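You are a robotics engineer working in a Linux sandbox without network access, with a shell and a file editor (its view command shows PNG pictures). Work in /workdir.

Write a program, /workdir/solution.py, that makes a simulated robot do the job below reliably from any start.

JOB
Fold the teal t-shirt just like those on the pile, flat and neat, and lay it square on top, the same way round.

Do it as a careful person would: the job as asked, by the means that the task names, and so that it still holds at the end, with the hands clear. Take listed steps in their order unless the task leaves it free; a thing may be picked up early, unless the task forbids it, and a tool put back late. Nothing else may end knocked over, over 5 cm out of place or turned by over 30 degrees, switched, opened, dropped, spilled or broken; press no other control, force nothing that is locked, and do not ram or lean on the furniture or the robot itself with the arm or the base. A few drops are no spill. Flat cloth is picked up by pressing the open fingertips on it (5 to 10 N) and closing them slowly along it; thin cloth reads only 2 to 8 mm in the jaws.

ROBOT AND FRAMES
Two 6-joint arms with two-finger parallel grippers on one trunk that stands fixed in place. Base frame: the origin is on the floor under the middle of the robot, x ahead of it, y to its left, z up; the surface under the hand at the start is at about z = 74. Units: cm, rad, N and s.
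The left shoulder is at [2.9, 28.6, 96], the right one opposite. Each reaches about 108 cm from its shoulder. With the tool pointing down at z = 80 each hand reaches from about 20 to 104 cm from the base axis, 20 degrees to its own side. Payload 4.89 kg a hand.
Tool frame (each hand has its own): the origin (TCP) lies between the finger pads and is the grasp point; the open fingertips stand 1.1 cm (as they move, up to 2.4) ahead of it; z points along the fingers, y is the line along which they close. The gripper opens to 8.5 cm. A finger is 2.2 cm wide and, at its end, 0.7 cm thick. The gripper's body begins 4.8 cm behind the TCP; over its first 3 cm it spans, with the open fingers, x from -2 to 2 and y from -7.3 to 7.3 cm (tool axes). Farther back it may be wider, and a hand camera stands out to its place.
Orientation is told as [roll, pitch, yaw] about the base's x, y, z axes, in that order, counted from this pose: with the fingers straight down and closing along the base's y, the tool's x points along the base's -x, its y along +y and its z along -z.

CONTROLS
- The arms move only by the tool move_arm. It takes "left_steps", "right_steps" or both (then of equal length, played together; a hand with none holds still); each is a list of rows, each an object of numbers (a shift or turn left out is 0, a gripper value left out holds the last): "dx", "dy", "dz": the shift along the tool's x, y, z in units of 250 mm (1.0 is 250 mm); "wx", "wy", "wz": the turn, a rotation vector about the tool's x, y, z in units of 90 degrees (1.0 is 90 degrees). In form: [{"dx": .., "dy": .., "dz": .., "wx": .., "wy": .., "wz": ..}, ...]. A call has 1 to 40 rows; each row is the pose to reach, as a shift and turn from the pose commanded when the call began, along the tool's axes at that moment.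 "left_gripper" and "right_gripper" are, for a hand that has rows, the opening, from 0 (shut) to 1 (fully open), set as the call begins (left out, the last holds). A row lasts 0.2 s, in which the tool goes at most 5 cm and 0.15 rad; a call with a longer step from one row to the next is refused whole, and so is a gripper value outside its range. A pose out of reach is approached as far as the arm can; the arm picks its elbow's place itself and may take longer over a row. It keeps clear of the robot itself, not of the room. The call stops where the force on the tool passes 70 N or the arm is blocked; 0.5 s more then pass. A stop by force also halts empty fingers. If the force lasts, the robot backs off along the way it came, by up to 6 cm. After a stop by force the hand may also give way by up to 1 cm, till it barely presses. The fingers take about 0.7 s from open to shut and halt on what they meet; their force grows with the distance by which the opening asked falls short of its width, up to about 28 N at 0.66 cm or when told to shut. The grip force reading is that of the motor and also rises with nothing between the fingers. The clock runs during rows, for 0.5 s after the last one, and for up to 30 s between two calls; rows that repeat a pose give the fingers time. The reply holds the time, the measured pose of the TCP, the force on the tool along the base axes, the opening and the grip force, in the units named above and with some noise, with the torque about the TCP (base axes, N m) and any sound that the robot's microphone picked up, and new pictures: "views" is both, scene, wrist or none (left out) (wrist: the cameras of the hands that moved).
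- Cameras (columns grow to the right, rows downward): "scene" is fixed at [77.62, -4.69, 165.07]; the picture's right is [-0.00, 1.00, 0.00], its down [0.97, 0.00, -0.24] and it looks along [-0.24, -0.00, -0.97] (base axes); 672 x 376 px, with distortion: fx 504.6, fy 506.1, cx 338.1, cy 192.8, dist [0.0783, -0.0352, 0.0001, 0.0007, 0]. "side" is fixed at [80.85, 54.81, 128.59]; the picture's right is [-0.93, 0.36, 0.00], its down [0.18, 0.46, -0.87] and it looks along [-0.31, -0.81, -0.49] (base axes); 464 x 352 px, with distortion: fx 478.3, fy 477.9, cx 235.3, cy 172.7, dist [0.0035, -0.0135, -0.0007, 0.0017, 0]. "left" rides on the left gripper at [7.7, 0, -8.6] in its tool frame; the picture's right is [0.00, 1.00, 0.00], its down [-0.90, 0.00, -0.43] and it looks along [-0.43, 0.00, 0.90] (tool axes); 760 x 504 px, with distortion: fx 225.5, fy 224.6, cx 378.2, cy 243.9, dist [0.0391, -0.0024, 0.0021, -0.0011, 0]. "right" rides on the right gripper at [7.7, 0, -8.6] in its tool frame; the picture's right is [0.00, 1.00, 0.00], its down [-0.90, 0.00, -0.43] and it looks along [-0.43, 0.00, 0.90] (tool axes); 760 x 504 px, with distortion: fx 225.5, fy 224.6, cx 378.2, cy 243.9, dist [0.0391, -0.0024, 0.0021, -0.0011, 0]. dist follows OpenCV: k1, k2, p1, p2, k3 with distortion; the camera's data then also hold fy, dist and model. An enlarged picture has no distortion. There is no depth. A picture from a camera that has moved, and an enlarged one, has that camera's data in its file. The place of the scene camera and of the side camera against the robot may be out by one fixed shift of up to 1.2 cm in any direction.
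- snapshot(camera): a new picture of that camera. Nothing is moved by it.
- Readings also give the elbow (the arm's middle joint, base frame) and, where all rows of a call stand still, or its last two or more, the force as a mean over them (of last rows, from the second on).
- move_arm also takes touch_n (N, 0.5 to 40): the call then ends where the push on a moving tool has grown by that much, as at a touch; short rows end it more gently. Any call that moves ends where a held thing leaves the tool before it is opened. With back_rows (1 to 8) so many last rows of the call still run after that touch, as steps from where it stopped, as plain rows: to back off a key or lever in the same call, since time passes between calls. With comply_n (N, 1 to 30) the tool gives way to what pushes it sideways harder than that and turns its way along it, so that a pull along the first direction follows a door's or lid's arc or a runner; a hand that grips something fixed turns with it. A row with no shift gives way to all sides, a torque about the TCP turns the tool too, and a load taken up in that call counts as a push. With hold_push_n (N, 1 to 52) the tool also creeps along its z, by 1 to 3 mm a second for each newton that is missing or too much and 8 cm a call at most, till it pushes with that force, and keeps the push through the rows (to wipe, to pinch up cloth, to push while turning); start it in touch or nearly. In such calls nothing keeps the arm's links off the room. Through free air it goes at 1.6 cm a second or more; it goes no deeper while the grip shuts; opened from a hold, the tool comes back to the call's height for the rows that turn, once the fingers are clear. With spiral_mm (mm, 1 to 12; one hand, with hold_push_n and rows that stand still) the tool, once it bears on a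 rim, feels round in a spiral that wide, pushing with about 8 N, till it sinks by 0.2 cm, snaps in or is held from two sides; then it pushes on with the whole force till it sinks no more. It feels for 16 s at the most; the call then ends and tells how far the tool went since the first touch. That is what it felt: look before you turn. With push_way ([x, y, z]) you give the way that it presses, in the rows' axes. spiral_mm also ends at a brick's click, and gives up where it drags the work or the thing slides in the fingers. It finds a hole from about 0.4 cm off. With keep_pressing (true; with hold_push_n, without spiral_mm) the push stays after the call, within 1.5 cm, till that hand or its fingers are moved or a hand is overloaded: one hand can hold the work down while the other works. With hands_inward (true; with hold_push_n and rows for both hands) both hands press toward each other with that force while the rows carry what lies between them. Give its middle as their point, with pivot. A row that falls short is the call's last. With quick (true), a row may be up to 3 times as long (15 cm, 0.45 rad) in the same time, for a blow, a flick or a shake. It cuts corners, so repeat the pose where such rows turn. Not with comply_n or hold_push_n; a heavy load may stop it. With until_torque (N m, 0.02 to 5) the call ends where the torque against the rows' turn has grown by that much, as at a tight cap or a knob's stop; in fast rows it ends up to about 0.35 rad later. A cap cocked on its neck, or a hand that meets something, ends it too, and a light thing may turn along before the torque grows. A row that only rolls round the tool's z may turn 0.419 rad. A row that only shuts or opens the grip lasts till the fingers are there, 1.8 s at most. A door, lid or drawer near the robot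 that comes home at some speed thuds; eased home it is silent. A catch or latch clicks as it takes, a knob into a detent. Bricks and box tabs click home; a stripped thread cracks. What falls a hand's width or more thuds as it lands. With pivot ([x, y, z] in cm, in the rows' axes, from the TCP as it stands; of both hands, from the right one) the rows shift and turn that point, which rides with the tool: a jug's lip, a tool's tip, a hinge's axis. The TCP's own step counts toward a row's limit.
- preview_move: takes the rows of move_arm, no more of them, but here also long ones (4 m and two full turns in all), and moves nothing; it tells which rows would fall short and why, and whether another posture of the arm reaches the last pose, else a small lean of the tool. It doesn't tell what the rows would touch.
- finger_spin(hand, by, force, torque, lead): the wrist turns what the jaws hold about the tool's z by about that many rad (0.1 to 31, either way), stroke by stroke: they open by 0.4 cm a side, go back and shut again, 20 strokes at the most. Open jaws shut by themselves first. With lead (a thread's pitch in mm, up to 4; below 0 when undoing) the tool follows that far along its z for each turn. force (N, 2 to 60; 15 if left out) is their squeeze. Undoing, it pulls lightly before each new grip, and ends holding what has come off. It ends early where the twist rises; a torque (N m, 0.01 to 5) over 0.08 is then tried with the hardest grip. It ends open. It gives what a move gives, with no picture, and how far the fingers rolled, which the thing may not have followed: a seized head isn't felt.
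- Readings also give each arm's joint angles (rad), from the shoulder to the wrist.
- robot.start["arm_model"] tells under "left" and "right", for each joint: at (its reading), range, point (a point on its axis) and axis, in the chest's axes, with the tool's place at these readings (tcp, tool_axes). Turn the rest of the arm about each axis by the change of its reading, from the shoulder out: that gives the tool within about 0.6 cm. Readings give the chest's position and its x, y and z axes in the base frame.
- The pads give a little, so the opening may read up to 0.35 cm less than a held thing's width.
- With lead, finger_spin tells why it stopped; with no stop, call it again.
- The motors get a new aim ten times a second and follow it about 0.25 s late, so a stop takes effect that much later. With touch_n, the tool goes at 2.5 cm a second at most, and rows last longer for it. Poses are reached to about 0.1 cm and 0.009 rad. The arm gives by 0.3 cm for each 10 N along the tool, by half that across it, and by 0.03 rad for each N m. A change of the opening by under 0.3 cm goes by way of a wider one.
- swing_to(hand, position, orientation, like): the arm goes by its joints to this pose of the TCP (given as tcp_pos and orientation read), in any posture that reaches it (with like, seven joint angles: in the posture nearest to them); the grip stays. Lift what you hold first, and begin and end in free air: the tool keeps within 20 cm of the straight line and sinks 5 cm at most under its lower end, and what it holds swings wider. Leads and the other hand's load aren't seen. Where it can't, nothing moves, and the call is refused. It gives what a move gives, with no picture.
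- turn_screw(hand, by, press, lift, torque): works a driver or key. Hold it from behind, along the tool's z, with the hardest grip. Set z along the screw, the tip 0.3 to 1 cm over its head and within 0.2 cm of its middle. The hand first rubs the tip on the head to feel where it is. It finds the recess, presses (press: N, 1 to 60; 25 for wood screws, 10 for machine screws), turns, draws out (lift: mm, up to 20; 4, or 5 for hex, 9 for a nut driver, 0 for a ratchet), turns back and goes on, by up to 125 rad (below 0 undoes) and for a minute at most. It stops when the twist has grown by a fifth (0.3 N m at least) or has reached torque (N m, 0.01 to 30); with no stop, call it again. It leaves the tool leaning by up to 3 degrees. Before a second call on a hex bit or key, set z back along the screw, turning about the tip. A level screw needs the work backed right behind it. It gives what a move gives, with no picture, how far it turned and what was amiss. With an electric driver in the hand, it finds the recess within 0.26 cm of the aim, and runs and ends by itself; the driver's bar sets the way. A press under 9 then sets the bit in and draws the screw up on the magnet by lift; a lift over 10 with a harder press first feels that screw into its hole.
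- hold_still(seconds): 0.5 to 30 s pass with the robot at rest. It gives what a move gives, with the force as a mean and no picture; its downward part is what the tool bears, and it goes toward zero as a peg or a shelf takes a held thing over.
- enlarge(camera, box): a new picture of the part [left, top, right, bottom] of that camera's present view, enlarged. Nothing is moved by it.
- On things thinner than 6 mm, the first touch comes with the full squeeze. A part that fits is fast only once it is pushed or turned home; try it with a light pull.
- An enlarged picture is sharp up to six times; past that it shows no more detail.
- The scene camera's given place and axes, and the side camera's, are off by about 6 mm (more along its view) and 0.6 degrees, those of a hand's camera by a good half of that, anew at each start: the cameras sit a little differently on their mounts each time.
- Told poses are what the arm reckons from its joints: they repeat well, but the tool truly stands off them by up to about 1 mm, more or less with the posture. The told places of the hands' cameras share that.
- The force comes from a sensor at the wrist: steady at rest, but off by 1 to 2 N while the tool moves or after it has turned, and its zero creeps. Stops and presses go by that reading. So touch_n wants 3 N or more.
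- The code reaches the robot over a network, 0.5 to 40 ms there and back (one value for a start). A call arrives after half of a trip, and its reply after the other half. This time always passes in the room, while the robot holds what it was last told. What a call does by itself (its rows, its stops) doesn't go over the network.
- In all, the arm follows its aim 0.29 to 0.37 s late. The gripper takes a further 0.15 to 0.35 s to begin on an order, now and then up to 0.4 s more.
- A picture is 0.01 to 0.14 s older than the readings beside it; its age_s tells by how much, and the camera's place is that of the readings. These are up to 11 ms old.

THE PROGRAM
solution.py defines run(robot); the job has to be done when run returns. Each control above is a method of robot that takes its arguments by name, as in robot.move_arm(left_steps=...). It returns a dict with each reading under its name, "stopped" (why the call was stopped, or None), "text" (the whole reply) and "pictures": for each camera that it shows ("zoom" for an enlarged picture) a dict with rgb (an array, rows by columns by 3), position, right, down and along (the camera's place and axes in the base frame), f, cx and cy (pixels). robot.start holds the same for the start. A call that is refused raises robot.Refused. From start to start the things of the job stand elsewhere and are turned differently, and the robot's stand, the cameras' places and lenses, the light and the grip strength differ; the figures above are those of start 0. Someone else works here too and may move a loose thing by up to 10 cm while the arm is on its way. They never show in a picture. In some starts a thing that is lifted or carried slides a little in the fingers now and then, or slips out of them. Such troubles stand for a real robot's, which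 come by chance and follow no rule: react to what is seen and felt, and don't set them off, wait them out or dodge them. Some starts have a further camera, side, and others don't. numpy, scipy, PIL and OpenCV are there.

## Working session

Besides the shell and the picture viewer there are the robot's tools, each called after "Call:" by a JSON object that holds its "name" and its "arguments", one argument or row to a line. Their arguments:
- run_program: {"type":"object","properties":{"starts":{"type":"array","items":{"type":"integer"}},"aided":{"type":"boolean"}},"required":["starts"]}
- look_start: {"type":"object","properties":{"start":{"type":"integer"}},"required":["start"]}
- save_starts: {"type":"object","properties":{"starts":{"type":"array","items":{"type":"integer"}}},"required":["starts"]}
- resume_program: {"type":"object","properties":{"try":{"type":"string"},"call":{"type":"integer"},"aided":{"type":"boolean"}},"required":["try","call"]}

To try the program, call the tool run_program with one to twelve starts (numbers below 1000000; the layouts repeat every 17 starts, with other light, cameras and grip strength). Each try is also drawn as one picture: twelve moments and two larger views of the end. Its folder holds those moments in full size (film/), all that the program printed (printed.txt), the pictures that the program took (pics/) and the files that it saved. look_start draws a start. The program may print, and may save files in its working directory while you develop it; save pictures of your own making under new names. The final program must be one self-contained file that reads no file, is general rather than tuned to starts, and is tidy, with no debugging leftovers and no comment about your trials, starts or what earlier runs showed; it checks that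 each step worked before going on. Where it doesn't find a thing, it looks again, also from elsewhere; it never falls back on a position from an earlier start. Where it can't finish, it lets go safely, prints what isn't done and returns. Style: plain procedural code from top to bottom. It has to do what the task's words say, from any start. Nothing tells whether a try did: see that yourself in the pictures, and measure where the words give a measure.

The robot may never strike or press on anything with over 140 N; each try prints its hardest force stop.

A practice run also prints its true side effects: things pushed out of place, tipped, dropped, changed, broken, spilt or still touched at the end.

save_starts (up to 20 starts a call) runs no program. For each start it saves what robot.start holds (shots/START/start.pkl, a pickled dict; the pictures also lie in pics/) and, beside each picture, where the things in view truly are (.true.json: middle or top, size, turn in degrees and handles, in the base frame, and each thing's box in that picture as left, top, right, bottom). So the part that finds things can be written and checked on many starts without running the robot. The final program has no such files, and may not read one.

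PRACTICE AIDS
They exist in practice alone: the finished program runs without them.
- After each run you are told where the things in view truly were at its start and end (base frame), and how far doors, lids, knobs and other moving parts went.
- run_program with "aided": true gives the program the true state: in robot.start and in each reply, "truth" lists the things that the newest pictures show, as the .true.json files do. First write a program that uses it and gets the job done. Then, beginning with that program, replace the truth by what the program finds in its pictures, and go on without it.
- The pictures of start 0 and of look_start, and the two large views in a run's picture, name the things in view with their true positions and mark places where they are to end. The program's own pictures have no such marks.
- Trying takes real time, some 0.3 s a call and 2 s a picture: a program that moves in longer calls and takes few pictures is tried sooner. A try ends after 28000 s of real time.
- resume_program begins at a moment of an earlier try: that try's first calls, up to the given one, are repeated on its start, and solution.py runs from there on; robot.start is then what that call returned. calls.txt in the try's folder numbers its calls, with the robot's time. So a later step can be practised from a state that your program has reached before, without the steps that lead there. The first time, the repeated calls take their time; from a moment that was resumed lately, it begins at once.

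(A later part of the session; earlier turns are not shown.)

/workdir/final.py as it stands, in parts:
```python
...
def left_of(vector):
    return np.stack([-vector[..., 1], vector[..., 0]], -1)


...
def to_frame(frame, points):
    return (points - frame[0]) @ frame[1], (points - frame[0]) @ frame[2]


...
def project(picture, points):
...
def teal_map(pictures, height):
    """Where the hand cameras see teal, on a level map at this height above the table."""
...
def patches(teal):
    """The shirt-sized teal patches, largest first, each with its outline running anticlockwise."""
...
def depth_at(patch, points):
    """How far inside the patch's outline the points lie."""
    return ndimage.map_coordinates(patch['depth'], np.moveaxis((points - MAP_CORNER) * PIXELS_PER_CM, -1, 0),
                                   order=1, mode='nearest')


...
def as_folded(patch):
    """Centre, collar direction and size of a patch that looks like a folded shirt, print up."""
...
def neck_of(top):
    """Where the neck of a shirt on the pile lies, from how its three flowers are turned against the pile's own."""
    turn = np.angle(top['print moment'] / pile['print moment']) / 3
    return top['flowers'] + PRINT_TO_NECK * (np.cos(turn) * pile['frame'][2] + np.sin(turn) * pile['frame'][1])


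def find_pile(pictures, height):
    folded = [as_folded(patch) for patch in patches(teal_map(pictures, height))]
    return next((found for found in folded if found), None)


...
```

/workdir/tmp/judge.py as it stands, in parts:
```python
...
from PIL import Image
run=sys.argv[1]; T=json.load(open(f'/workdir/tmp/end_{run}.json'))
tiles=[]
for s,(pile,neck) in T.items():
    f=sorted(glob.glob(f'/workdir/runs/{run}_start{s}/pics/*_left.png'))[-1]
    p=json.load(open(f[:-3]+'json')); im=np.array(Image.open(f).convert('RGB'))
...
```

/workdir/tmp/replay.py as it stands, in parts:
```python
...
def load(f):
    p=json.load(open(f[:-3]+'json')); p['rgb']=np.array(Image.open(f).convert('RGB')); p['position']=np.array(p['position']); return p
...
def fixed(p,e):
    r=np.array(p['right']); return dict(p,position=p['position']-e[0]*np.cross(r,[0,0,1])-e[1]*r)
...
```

View /workdir/tmp/a.png

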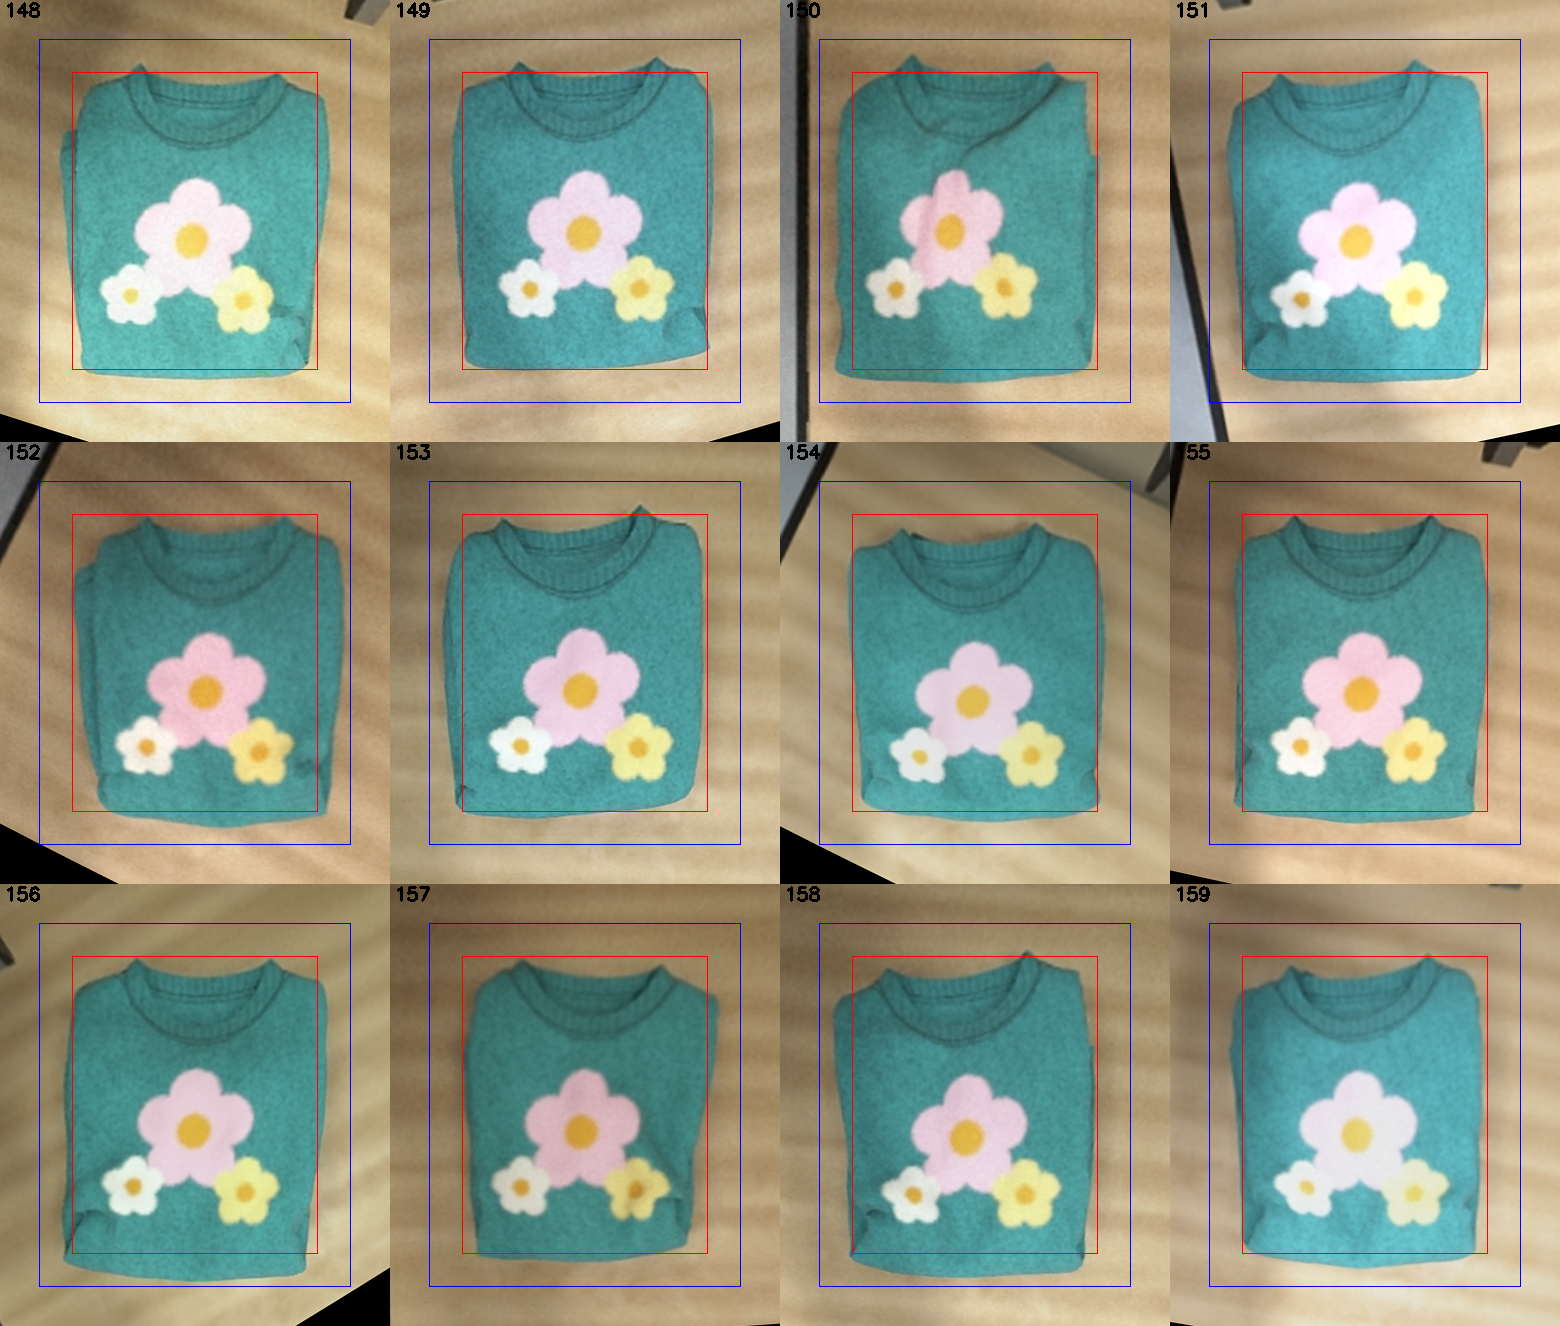

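View /workdir/runs/033_start150/film.png

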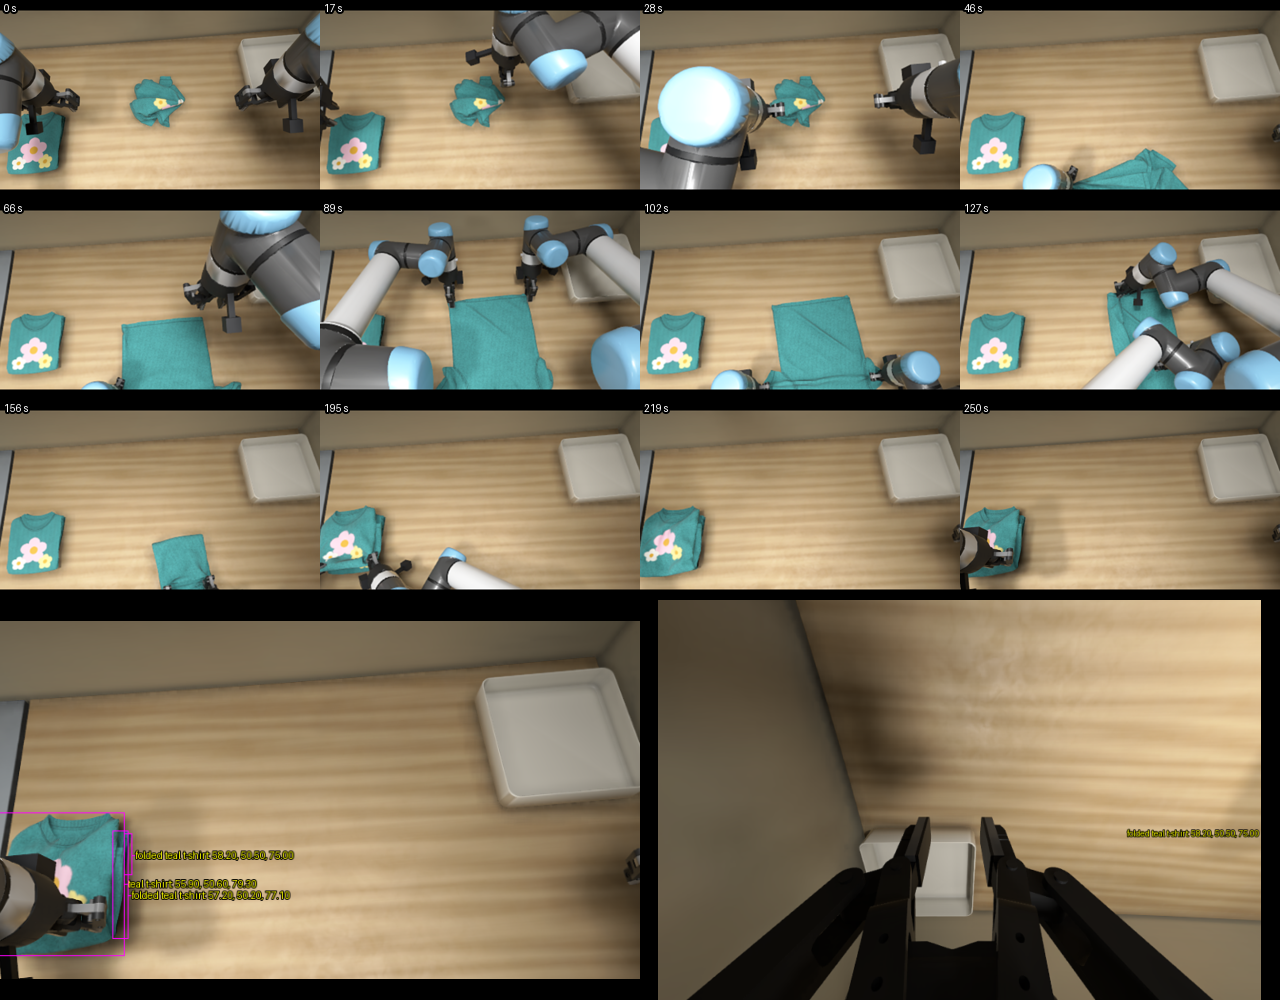

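View /workdir/runs/033_start156/film.png

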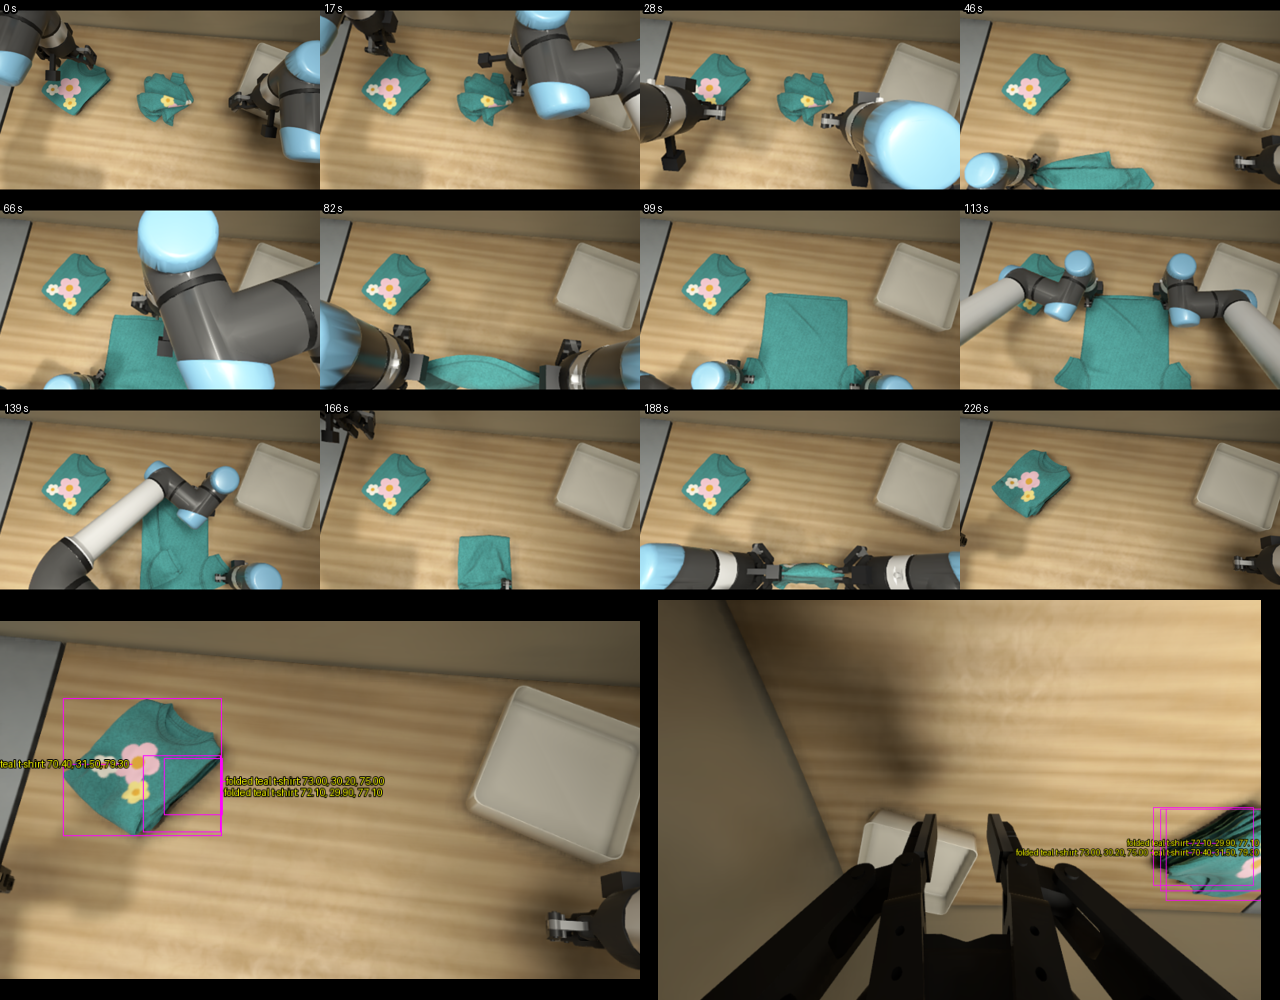

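```bash
cd /workdir && cat tmp/cmp.py | head -40; for s in 150 159 158; do echo == $s; tail -22 runs/033_start$s/calls.txt | cut -c1-200; done
```

```text
import sys,glob,json,numpy as np,cv2
sys.path.insert(0,'/workdir'); sys.path.insert(0,'/workdir/tmp'); import final as F, replay as R
for run in sys.argv[1:]:
  rows=[]
  for d in sorted(glob.glob(f'/workdir/runs/{run}_start*')):
    s=int(d.split('start')[1]); c=R.cal(d)
    fl=sorted(glob.glob(d+'/pics/*_left.png')); L=[R.fixed(R.load(f),c['left'][0]) for f in fl]
    both=[f for f in fl if glob.glob(f.replace('left','right'))]
    pics=lambda f:[R.fixed(R.load(f.replace('left',h)),c[h][0]) for h in('left','right')]
    def patch(f,h): return min(F.patches(F.teal_map(pics(f),h)),key=lambda q:abs(q['middle'][1]))
    pk=patch(both[-1],1.2); strip=patch(both[-2],0.6)
    size=lambda q:sorted(cv2.minAreaRect(q['outline'].astype(np.float32))[1])
    p0=F.find_pile([L[2]],2.05); 
    singles=[p for f,p in zip(fl,L) if f not in both]
    out=[p0['length'],size(strip)[1],*size(pk)]
    for p in singles[-2:]:
        e=F.find_pile([p],5.1)
        out+= [e['width'],e['length'],F.to_frame(e['frame'],e['flowers'])[0]] if e else [0,0,0]
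    rows.append(out); print(run,s,np.round(out,2))
  print('mean',np.mean(rows,0).round(2))
== 150
66 195.3 s move_arm
67 197.1 s move_arm
68 198.8 s move_arm
69 203.1 s move_arm
70 206.4 s move_arm
71 208.1 s move_arm
72 210.1 s move_arm
73 213.0 s move_arm
74 215.3 s move_arm
75 216.4 s move_arm
76 218.7 s move_arm
77 220.5 s move_arm
78 222.4 s move_arm
79 225.2 s move_arm
80 226.7 s move_arm
81 227.7 s move_arm
82 230.0 s move_arm
83 232.0 s move_arm
84 240.7 s move_arm
85 245.6 s move_arm
86 247.9 s move_arm
87 249.8 s move_arm
== 159
65 170.4 s move_arm
66 175.6 s move_arm
67 177.0 s move_arm
68 180.9 s move_arm
69 186.0 s move_arm
70 190.1 s move_arm
71 192.1 s move_arm
72 194.5 s move_arm
73 197.3 s move_arm
74 200.5 s move_arm
75 204.4 s move_arm
76 204.5 s preview_move
77 207.7 s move_arm
78 209.5 s move_arm
79 211.2 s move_arm
80 214.8 s move_arm
81 218.3 s move_arm
82 220.2 s move_arm
83 228.8 s move_arm
84 233.6 s move_arm
85 235.8 s move_arm
86 237.7 s move_arm
== 158
54 150.6 s move_arm
55 156.4 s move_arm
56 158.1 s move_arm
57 162.1 s move_arm
58 167.4 s move_arm
59 171.5 s move_arm
60 173.5 s move_arm
61 175.9 s move_arm
62 178.3 s move_arm
63 181.6 s move_arm
64 186.4 s move_arm
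65 186.4 s preview_move
66 189.8 s move_arm
67 191.5 s move_arm
68 193.3 s move_arm
69 197.3 s move_arm
70 200.5 s move_arm
71 202.4 s move_arm
72 211.0 s move_arm
73 215.8 s move_arm
74 218.1 s move_arm
75 220.1 s move_arm
```

```bash
cd /workdir && ls runs/033_start150/pics | tail -8; python3 tmp/cmp.py 033; cat > tmp/wipe.py <<'E'
import sys,glob,json,numpy as np,cv2
sys.path.insert(0,'/workdir'); import prog
from PIL import Image
run=sys.argv[1]; T=json.load(open(f'/workdir/tmp/end_{run}.json')); rows=[]
for s in sys.argv[2].split(','):
    pile,neck=T[s]; tiles=[]
    fl=sorted(glob.glob(f'/workdir/runs/{run}_start{s}/pics/*_left.png'))
    for f in fl[-4:]:
        p=json.load(open(f[:-3]+'json')); im=np.array(Image.open(f).convert('RGB'))
        a=np.radians(pile[2]+90); up=np.array([np.cos(a),np.sin(a)]); ac=np.array([-up[1],up[0]]); c=np.array(pile[:2])
        K=13; v,u=np.mgrid[0:34*K,0:30*K]; A=-(u/K-15); U=-(v/K-17)
        P=c+A[...,None]*ac+U[...,None]*up
        col,row=prog.project(p,np.dstack([P,np.full(A.shape,79.0)]))
        r=cv2.remap(im,col,row,cv2.INTER_CUBIC)
        for g,cc in ((0,(255,0,0)),(2.5,(0,0,255))):
            cv2.rectangle(r,(int((15-9.45-g)*K),int((17-11.45-g)*K)),(int((15+9.45+g)*K),int((17+11.45+g)*K)),cc,1)
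        cv2.putText(r,s+' '+f.split('/')[-1][:3],(4,16),0,0.6,(0,0,0),2); tiles.append(r)
    rows.append(np.hstack(tiles))
Image.fromarray(np.vstack(rows)).save('/workdir/tmp/a.png')
E
python3 tmp/wipe.py 033 150,151
```

```text
095_left.json
095_left.png
102_left.json
102_left.png
109_left.json
109_left.png
115_left.json
115_left.png
033 148 [22.02 44.   18.35 22.56 20.23 23.3  -0.11 20.33 23.23 -0.16]
033 149 [ 2.206e+01  4.341e+01  1.880e+01  2.241e+01  1.965e+01  2.301e+01
 -1.000e-02  1.971e+01  2.312e+01 -5.000e-02]
033 150 [22.19 44.04 19.69 23.15 19.73 24.19  0.95 19.78 24.28  0.99]
033 151 [ 2.211e+01  4.431e+01  1.951e+01  2.279e+01  1.943e+01  2.400e+01
 -2.000e-02  1.938e+01  2.405e+01 -4.000e-02]
033 152 [22.06 43.72 19.25 21.99 20.33 23.3   0.29 20.28 23.17  0.29]
033 153 [22.15 43.66 18.49 21.99 19.93 22.86 -0.44 19.75 22.92 -0.58]
033 154 [21.72 43.79 18.5  21.97 19.18 22.13  0.18 19.27 22.18  0.21]
033 155 [ 2.190e+01  4.359e+01  1.887e+01  2.184e+01  1.914e+01  2.277e+01
  6.000e-02  1.921e+01  2.291e+01 -2.000e-02]
033 156 [2.239e+01 4.418e+01 1.898e+01 2.358e+01 1.981e+01 2.421e+01 4.000e-02
 1.983e+01 2.422e+01 0.000e+00]
033 157 [21.79 43.55 17.5  21.66 18.93 22.09  0.48 18.94 22.32  0.25]
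033 158 [22.34 44.14 18.42 22.77 19.43 24.17 -0.2  19.43 24.18 -0.14]
033 159 [2.204e+01 4.383e+01 1.861e+01 2.242e+01 1.902e+01 2.297e+01 1.500e-01
 1.896e+01 2.290e+01 2.000e-02]
mean [22.06 43.85 18.75 22.43 19.57 23.25  0.11 19.57 23.29  0.06]
```

View /workdir/tmp/a.png

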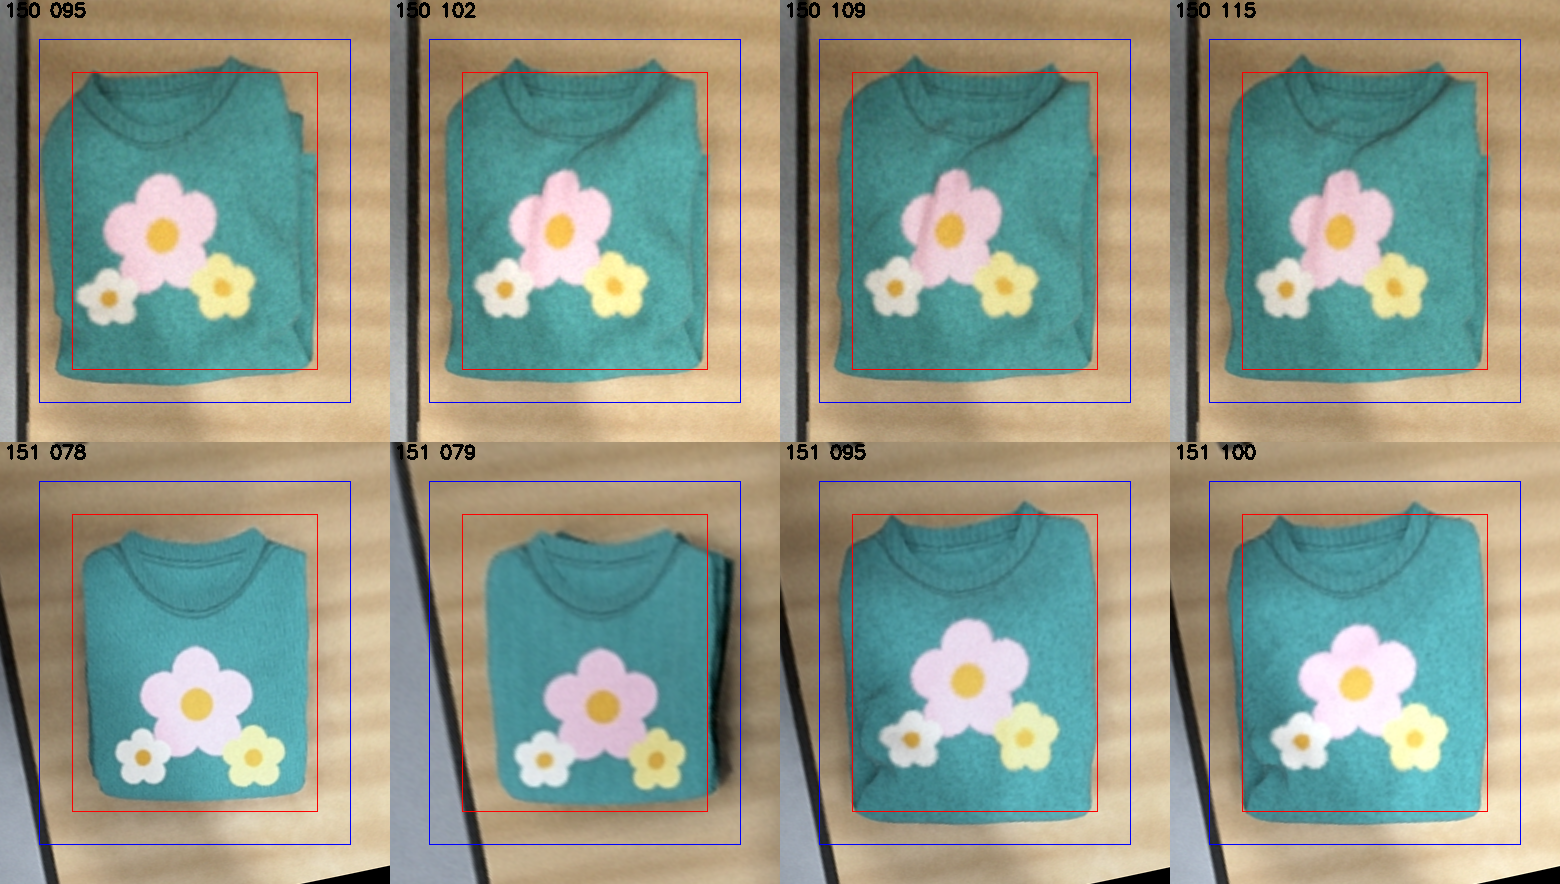

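```bash
cd /workdir && cat tmp/stages.py; python3 tmp/stages.py 033 150,151,158; cat tmp/printfit.py 2>/dev/null | head -40; ls tmp/printfit* tmp/end_*
```

```text
import sys,glob,numpy as np,cv2
sys.path.insert(0,'/workdir'); sys.path.insert(0,'/workdir/tmp'); import vis,replay
run=sys.argv[1]; ims=[]
for s in sys.argv[2].split(','):
    d=f'/workdir/runs/{run}_start{s}'; c=replay.cal(d)
    fs=[f for f in sorted(glob.glob(d+'/pics/*_left.png')) if glob.glob(f.replace('left','right'))]
    for f in fs[-5:]:
        a,b=(vis.top(replay.fixed(vis.load(f.replace('left',h)),c[h][0]),74.6,22,76,-28,28,7) for h in('left','right'))
        im=vis.grid(((a.astype(int)+b)//2).astype(np.uint8),76,28,7); cv2.putText(im,s,(20,30),0,0.7,(0,0,0),2); ims.append(im)
vis.sheet(ims,5,'/workdir/tmp/a.png')
import sys,glob,json,re,ast,numpy as np,cv2
sys.path.insert(0,'/workdir'); sys.path.insert(0,'/workdir/tmp'); import final as F, replay as R
def truth(run,d,s):
    if run=='031':
        p,n=json.load(open('/workdir/tmp/end_031.json'))[str(s)]; return p,n
    tp=None
    for l in open(d+'/log.txt'):
        m=re.match(r'LOOK ([\d.]+) (\[.*\]) (\[\(.*\)\]|\[\])$',l.strip())
        if m:
            sh=ast.literal_eval(m.group(2)); top=[p for p in ast.literal_eval(m.group(3)) if 76.5<p[0][2]<78]
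            if top: tp=top[0]
            if sh: T=sh[0]
        if l.startswith('END'): res=[*tp[0][:2],tp[1]],T[2]
    return res
def the_print(p,h):
    q=[x for x in F.patches(F.teal_map([p],h)) if F.as_folded(x)][0]
    return q['print'],F.as_folded(q)
def angle(P,up):
    z=(P-P.mean(0))@up+1j*((P-P.mean(0))@F.left_of(up))
    return np.angle(-(z**2).sum())/2, np.angle((z**3).sum())/3, abs((z**2).sum())/(abs(z)**2).sum(), abs((z**3).sum())/(abs(z)**3).sum()
rows=[]
for run in sys.argv[1:]:
  for d in sorted(glob.glob(f'/workdir/runs/{run}_start*')):
    s=int(d.split('start')[1]); c=R.cal(d)
    fl=[f for f in sorted(glob.glob(d+'/pics/*_left.png')) if not glob.glob(f.replace('left','right'))]
    first,last=(R.fixed(R.load(f),c['left'][0]) for f in (fl[0],fl[-1]))
    (px,py,yaw),neck=truth(run,d,s); a=np.radians(yaw+90); up=np.array([np.cos(a),np.sin(a)]); ac=F.left_of(up)
    a0=np.radians(R.P[s%17][2]+90); up0=np.array([np.cos(a0),np.sin(a0)])
    P0,f0=the_print(first,4.1); P1,f1=the_print(last,6.1)
    o0=P0.mean(0)-R.P[s%17][:2]; o1=P1.mean(0)-[px,py]; n=np.array(neck[:2])-[px,py]
    A0,A1=angle(P0,up0),angle(P1,up)
    rows.append([n@ac,n@up,o1@ac-o0@F.left_of(up0),o1@up-o0@up0,A1[0]-A0[0],A1[1]-A0[1]])
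    print(run,s,np.round(rows[-1],2),'pile print',np.round([o0@F.left_of(up0),o0@up0,*A0],2),F.area_of(P0),F.area_of(P1))
A=np.array(rows)
for y,cols in ((0,[2]),(0,[2,4]),(0,[2,5]),(0,[2,4,5]),(1,[3])):
    X=np.c_[A[:,cols],np.ones(len(A))]; b=np.linalg.lstsq(X,A[:,y],rcond=None)[0]; print(y,cols,b.round(2),A[:,y].std().round(2),'->',(A[:,y]-X@b).std().round(2))
tmp/end_031.json
tmp/end_033.json
tmp/printfit.pkl
tmp/printfit.py
tmp/printfit2.py
tmp/printfit3.py
tmp/printfit4.py
```

View /workdir/tmp/a.png

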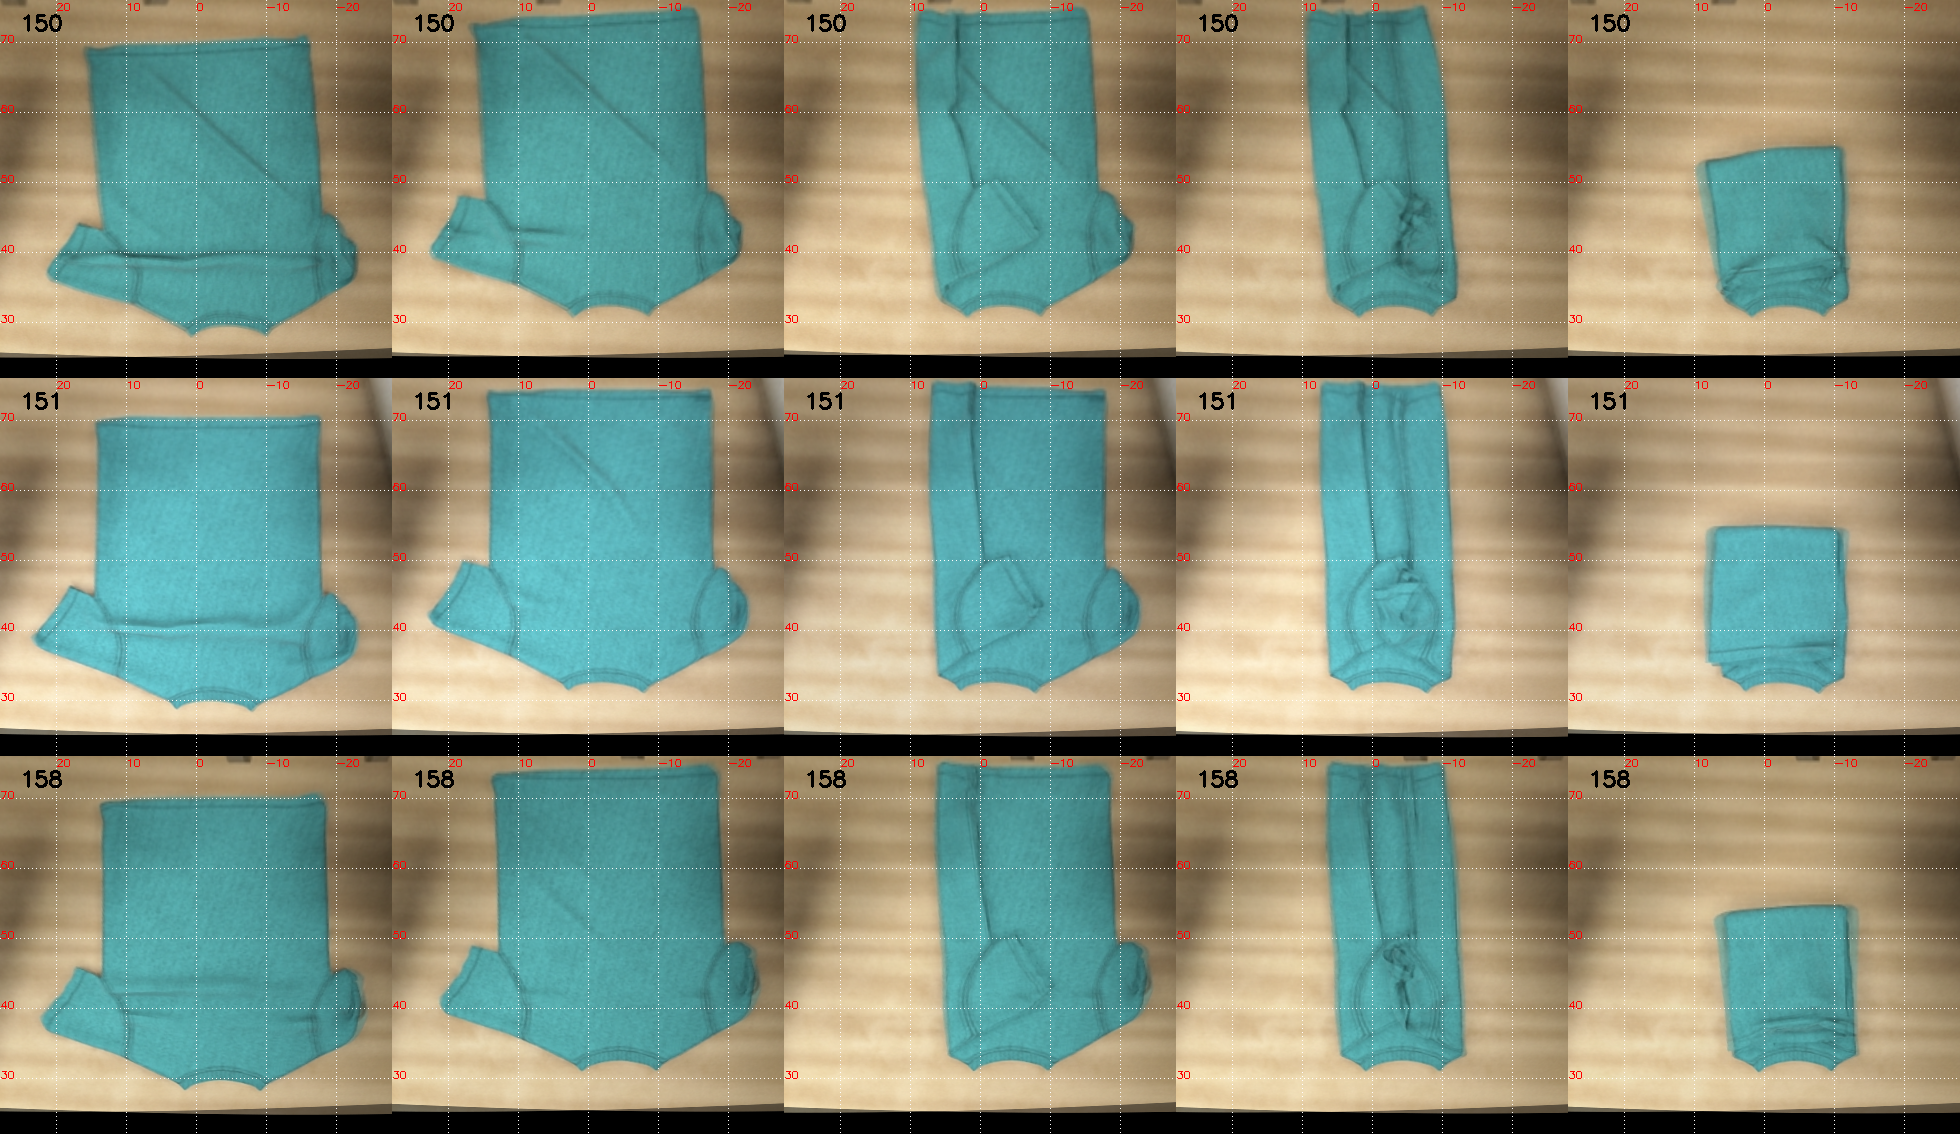

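```bash
cd /workdir && cat tmp/printfit2.py | head -20; cat > tmp/collarfit.py <<'E'
import sys,glob,json,pickle,numpy as np,cv2
sys.path.insert(0,'/workdir'); sys.path.insert(0,'/workdir/tmp'); import final as F, replay as R
data=pickle.load(open('/workdir/tmp/printfit.pkl','rb'))
T=json.load(open('/workdir/tmp/end_033.json'))
for s,(p,n) in T.items():
    d=f'/workdir/runs/033_start{s}'; c=R.cal(d)
    fl=[f for f in sorted(glob.glob(d+'/pics/*_left.png')) if not glob.glob(f.replace('left','right'))]
    first,last=(R.fixed(R.load(f),c['left'][0]) for f in (fl[0],fl[-1]))
    fr0=F.find_pile([first],2.05)['frame']
    data.append(('033',int(s),(F.teal_map([first],4.1),F.teal_map([last],5.1)),(fr0,None),p,n))
pickle.dump(data,open('/workdir/tmp/collarfit.pkl','wb'))
rows=[]
for run,s,t,fr,(px,py,yaw),neck in data:
    g=lambda teal:[x for x in F.patches(teal) if F.as_folded(x)][0]
    F.pile.clear(); F.pile.update(F.as_folded(g(t[0])),frame=fr[0]); q=g(t[1]); top=F.as_folded(q)
    a=np.radians(yaw+90); up=np.array([np.cos(a),np.sin(a)]); ac=F.left_of(up)
    e=F.neck_of(top)-neck[:2]
    out=[(np.array(neck[:2])-[px,py])@ac,e@ac]
    A,U=F.to_frame(top['frame'],q['outline'])
    for k in (0.0,0.1,0.2):
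        l,r=(q['outline'][np.argmax(U+k*abs(A)-99*(side*A<0))] for side in (1,-1))
        out+=[np.linalg.norm(l-r),((l+r)/2-neck[:2])@ac]
    rows.append(out); print(run,s,' '.join('%6.2f'%v for v in out))
A=np.array(rows)
for j in (2,4,6):
    ok=abs(A[:,j]-10.8)<1.5; print(j,ok.mean(),A[ok,j+1].mean().round(2),A[ok,j+1].std().round(2),abs(A[ok,j+1]).max().round(2))
print(A[:,1].mean(),A[:,1].std())
E
python3 tmp/collarfit.py
```

```text
import sys,glob,json,re,ast,numpy as np,cv2,pickle,os
sys.path.insert(0,'/workdir'); sys.path.insert(0,'/workdir/tmp'); import final as F, replay as R
from scipy import ndimage
src=open('/workdir/tmp/printfit.py').read(); exec(src[src.index('def truth'):src.index('def the_print')])
data=[]
for run in sys.argv[1:]:
  for d in sorted(glob.glob(f'/workdir/runs/{run}_start*')):
    s=int(d.split('start')[1]); c=R.cal(d) if run>='029' else {'left':[np.zeros(2)]}
    fl=[f for f in sorted(glob.glob(d+'/pics/*_left.png')) if not glob.glob(f.replace('left','right'))]
    ps=[R.fixed(R.load(f),c['left'][0]) for f in fl]
    ps=[p for p in ps if F.find_pile([p],4.1) and np.linalg.norm(F.find_pile([p],4.1)['frame'][0]-p['position'][:2])<9]
    first,last=ps[0],ps[-1]
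    (px,py,yaw),neck=truth(run,d,s)
    t=[F.teal_map([first],4.1),F.teal_map([last],6.1)]
    fr=[F.find_pile([first],2.05)['frame'],F.find_pile([last],5.1)['frame']]
    data.append((run,s,t,fr,(px,py,yaw),neck))
pickle.dump(data,open('/workdir/tmp/printfit.pkl','wb'))
025 51   1.54  -0.33   8.12  -0.86  10.04   0.09  10.04   0.09
025 52   0.09  -0.31   9.69   0.43   9.69   0.43   9.69   0.43
025 53   0.11   0.17   8.72   0.39   8.72   0.39   9.22   0.14
025 55   0.30  -0.14  10.14   0.08  10.14   0.08  10.14   0.08
025 56   2.60   0.38   9.66  -0.18  10.15   0.06  10.63  -0.18
025 57  -0.26  -0.27  10.12   0.16  10.12   0.16  10.12   0.16
025 61   0.14   0.13  10.18   0.29  10.18   0.29  10.18   0.29
025 62   2.29  -0.13  10.24  -0.08  10.24  -0.08  10.24  -0.08
025 63   1.89  -1.03   7.64  -1.06   8.13  -1.31   8.13  -1.31
025 64   1.84   0.02   8.15  -0.87   8.65  -1.12   8.65  -1.12
025 65   2.90  -1.06   7.11  -2.02   7.11  -2.02  10.43  -0.39
025 67  -0.30   0.58  10.27   0.61  10.27   0.61  10.27   0.61
026 68   0.10   0.92  10.24   0.63  10.74   0.38  10.74   0.38
026 69   0.39   0.07   9.89   0.14   9.89   0.14   9.89   0.14
026 70   1.33  -0.11  10.08   0.49  10.08   0.49  10.55   0.25
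026 71   1.12  -0.67  10.19  -0.64  10.19  -0.64  10.19  -0.64
026 73   0.97   0.22  10.01   0.41  10.01   0.41  10.01   0.41
026 74   0.43   0.83   9.63   0.73  10.13   0.48  10.13   0.48
026 75   2.61  -0.56   7.35  -1.14  10.28  -0.15  10.28  -0.15
026 77   0.99  -0.42  10.23  -0.05  10.23  -0.05  10.23  -0.05
026 80  -0.69  -0.34  10.27   0.08  10.27   0.08  10.27   0.08
026 81   0.68  -0.27  10.21  -0.81  10.70  -0.57  10.70  -0.57
026 82   0.70  -1.05   9.66  -0.62   9.66  -0.62  10.13  -0.39
026 83  -0.03  -0.32   1.49  -0.68   8.42  -1.66  11.89  -0.42
029 119  -0.08  -0.59   9.66  -0.27  10.15  -0.02  10.15  -0.02
029 120   0.29  -0.47  10.17   0.07  10.17   0.07  10.17   0.07
029 122   0.25   0.73   9.66   0.04   9.66   0.04  10.11   0.26
029 123   0.56  -0.63  10.23  -0.52  10.23  -0.52  10.72  -0.28
029 126  -0.97  -0.81  10.10  -0.59  10.10  -0.59  10.58  -0.34
029 127   0.63  -0.41   9.89  -0.04   9.89  -0.04  13.32  -1.75
029 129  -0.19   1.21  10.03   0.25  10.03   0.25  10.03   0.25
029 130   0.67   0.66  10.26   0.19  10.71   0.42  10.71   0.42
029 131   0.57  -0.13   9.75   0.18  10.24  -0.06  10.24  -0.06
029 133   0.30  -0.58  10.17  -0.04  10.17  -0.04  10.17  -0.04
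029 134   0.86  -1.00  10.25  -0.03  10.25  -0.03  10.25  -0.03
029 135   0.29  -0.40   9.88   0.16   9.88   0.16  10.36  -0.08
031 136   2.80  -0.19   9.74  -0.16  10.22  -0.41  10.22  -0.41
031 137  -0.29   0.06   9.74   0.26   9.74   0.26  10.20   0.49
031 138   1.26  -0.11   4.95  -2.99   8.89  -1.01  11.80  -1.00
031 139  -0.11  -0.18   9.76  -0.05   9.76  -0.05   9.76  -0.05
031 140  -2.10   0.37   9.85   0.20   9.85   0.20   9.85   0.20
031 141   1.03  -0.38   9.87  -0.30  10.37  -0.06  10.37  -0.06
031 142  -1.77   0.02   9.74   0.12  10.22   0.36  10.22   0.36
031 143   0.22   0.36  10.22   0.14  10.22   0.14  10.22   0.14
031 144  -1.31  -0.32   9.75   0.57   9.75   0.57   9.75   0.57
031 145   1.53   0.07   9.77  -0.08   9.77  -0.08   9.77  -0.08
031 146   0.12   0.11  10.03   0.36  10.03   0.36  10.49   0.13
031 147   0.41   0.38  10.09   0.21  10.09   0.21  10.09   0.21
033 148  -0.97   1.09  10.23   0.64  10.23   0.64  10.72   0.40
033 149   0.08  -0.13  10.11  -0.17  10.11  -0.17  10.11  -0.17
033 150  -0.70   2.40  10.17   0.28  10.17   0.28  10.17   0.28
033 151   1.47  -0.37  10.11   0.08  10.11   0.08  10.60   0.32
033 152  -0.70   0.04  10.70   0.19  10.70   0.19  10.70   0.19
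033 153   0.92  -0.96  10.12   0.26  11.10   0.25  11.10   0.25
033 154   0.63  -0.38  10.17   0.37  10.65   0.13  10.65   0.13
033 155   0.27  -1.00  10.15  -0.14  10.15  -0.14  10.63   0.09
033 156  -0.41   0.18  10.11   0.47  10.59   0.23  10.59   0.23
033 157  -0.46   0.14  10.25  -0.09  10.25  -0.09  10.74  -0.33
033 158   1.15  -1.70  10.11   0.06  11.08   0.05  11.08   0.05
033 159   0.85  -0.70  10.19   0.12  10.69  -0.13  10.69  -0.13
2 0.8666666666666667 0.08 0.33 0.81
4 0.9 0.08 0.3 0.64
6 0.9333333333333333 0.04 0.32 1.0
-0.12200876705991033 0.647813965165678
```

```bash
cd /workdir && cat > tmp/collarfit2.py <<'E'
import sys,pickle,numpy as np,cv2
sys.path.insert(0,'/workdir'); import final as F
data=pickle.load(open('/workdir/tmp/collarfit.pkl','rb'))
g=lambda teal:[x for x in F.patches(teal) if F.as_folded(x)][0]
items=[(run,s,g(t[1]),g(t[0]),p,neck) for run,s,t,fr,p,neck in data]
def neck1(q,W,k):
    top=F.as_folded(q); o=q['outline']; U=F.to_frame(top['frame'],o)[1]
    span=np.linalg.norm(o[:,None]-o,axis=-1)
    mid=(o[:,None]+o)/2
    sc=U[:,None]+U-k*abs(span-W)
    return mid.reshape(-1,2)[np.argmax(sc)],span.ravel()[np.argmax(sc)]
def neck2(q,W,k):
    top=F.as_folded(q); o=q['outline']; U=F.to_frame(top['frame'],o)[1]
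    span=np.linalg.norm(o[:,None]-o,axis=-1)
    mid=(o[:,None]+o)/2
    sc=U[:,None]+U-k*abs(span-W)-F.depth_at(q,mid)
    return mid.reshape(-1,2)[np.argmax(sc)],span.ravel()[np.argmax(sc)]
for fn in (neck1,neck2):
  for W in (10.2,10.5,10.8):
    for k in (0.5,1):
        E=[]
        for run,s,q,q0,(px,py,yaw),neck in items:
            a=np.radians(yaw+90); up=np.array([np.cos(a),np.sin(a)]); m,sp=fn(q,W,k); e=m-neck[:2]
            E.append([e@F.left_of(up),e@up,sp,F.to_frame(F.as_folded(q)['frame'],m)[0]])
        E=np.array(E); w=np.argsort(-abs(E[:,0]))[:3]
        print(fn.__name__,W,k,E.mean(0).round(2),E.std(0).round(2),[(items[i][1],E[i,0].round(2)) for i in w],E[:,2].min().round(1),E[:,2].max().round(1))
E
python3 tmp/collarfit2.py
```

```text
neck1 10.2 0.5 [-1.000e-02 -3.800e-01  1.015e+01 -8.000e-02] [0.46 2.96 0.14 0.55] [(63, np.float64(-1.78)), (83, np.float64(-1.41)), (64, np.float64(-1.13))] 9.6 10.4
neck1 10.2 1 [-1.000e-02 -3.800e-01  1.017e+01 -5.000e-02] [0.47 2.95 0.1  0.58] [(83, np.float64(-2.0)), (63, np.float64(-1.78)), (81, np.float64(-0.81))] 9.9 10.4
neck1 10.5 0.5 [ 0.05 -0.4  10.34 -0.03] [0.34 2.96 0.21 0.54] [(81, np.float64(-0.81)), (83, np.float64(-0.67)), (148, np.float64(0.64))] 9.7 10.7
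neck1 10.5 1 [ 0.07 -0.41 10.43 -0.02] [0.35 2.95 0.17 0.52] [(74, np.float64(0.7)), (83, np.float64(-0.67)), (148, np.float64(0.64))] 10.2 10.7
neck1 10.8 0.5 [ 0.05 -0.43 10.58 -0.03] [0.33 2.95 0.22 0.56] [(83, np.float64(-0.92)), (82, np.float64(-0.63)), (73, np.float64(0.63))] 9.7 10.9
neck1 10.8 1 [ 0.02 -0.46 10.67 -0.06] [0.35 2.95 0.1  0.59] [(83, np.float64(-0.92)), (53, np.float64(0.8)), (82, np.float64(-0.63))] 10.5 10.9
neck2 10.2 0.5 [ 1.000e-02 -3.700e-01  1.008e+01 -7.000e-02] [0.41 2.96 0.29 0.53] [(64, np.float64(-1.36)), (63, np.float64(-1.07)), (83, np.float64(-0.92))] 8.6 10.4
neck2 10.2 1 [ 1.000e-02 -3.800e-01  1.017e+01 -8.000e-02] [0.45 2.96 0.11 0.53] [(63, np.float64(-1.78)), (64, np.float64(-1.34)), (81, np.float64(-0.81))] 9.9 10.4
neck2 10.5 0.5 [ 0.02 -0.38 10.22 -0.07] [0.38 2.96 0.35 0.53] [(64, np.float64(-1.36)), (63, np.float64(-1.07)), (83, np.float64(-0.67))] 8.6 10.7
neck2 10.5 1 [ 0.05 -0.41 10.39 -0.04] [0.37 2.95 0.18 0.51] [(63, np.float64(-1.12)), (74, np.float64(0.7)), (83, np.float64(-0.67))] 10.1 10.7
neck2 10.8 0.5 [ 0.02 -0.4  10.4  -0.06] [0.35 2.95 0.38 0.52] [(63, np.float64(-1.07)), (83, np.float64(-0.92)), (71, np.float64(-0.64))] 8.6 10.9
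neck2 10.8 1 [-0.   -0.45 10.65 -0.08] [0.38 2.95 0.11 0.56] [(63, np.float64(-1.12)), (65, np.float64(-1.09)), (83, np.float64(-0.92))] 10.2 10.9
```

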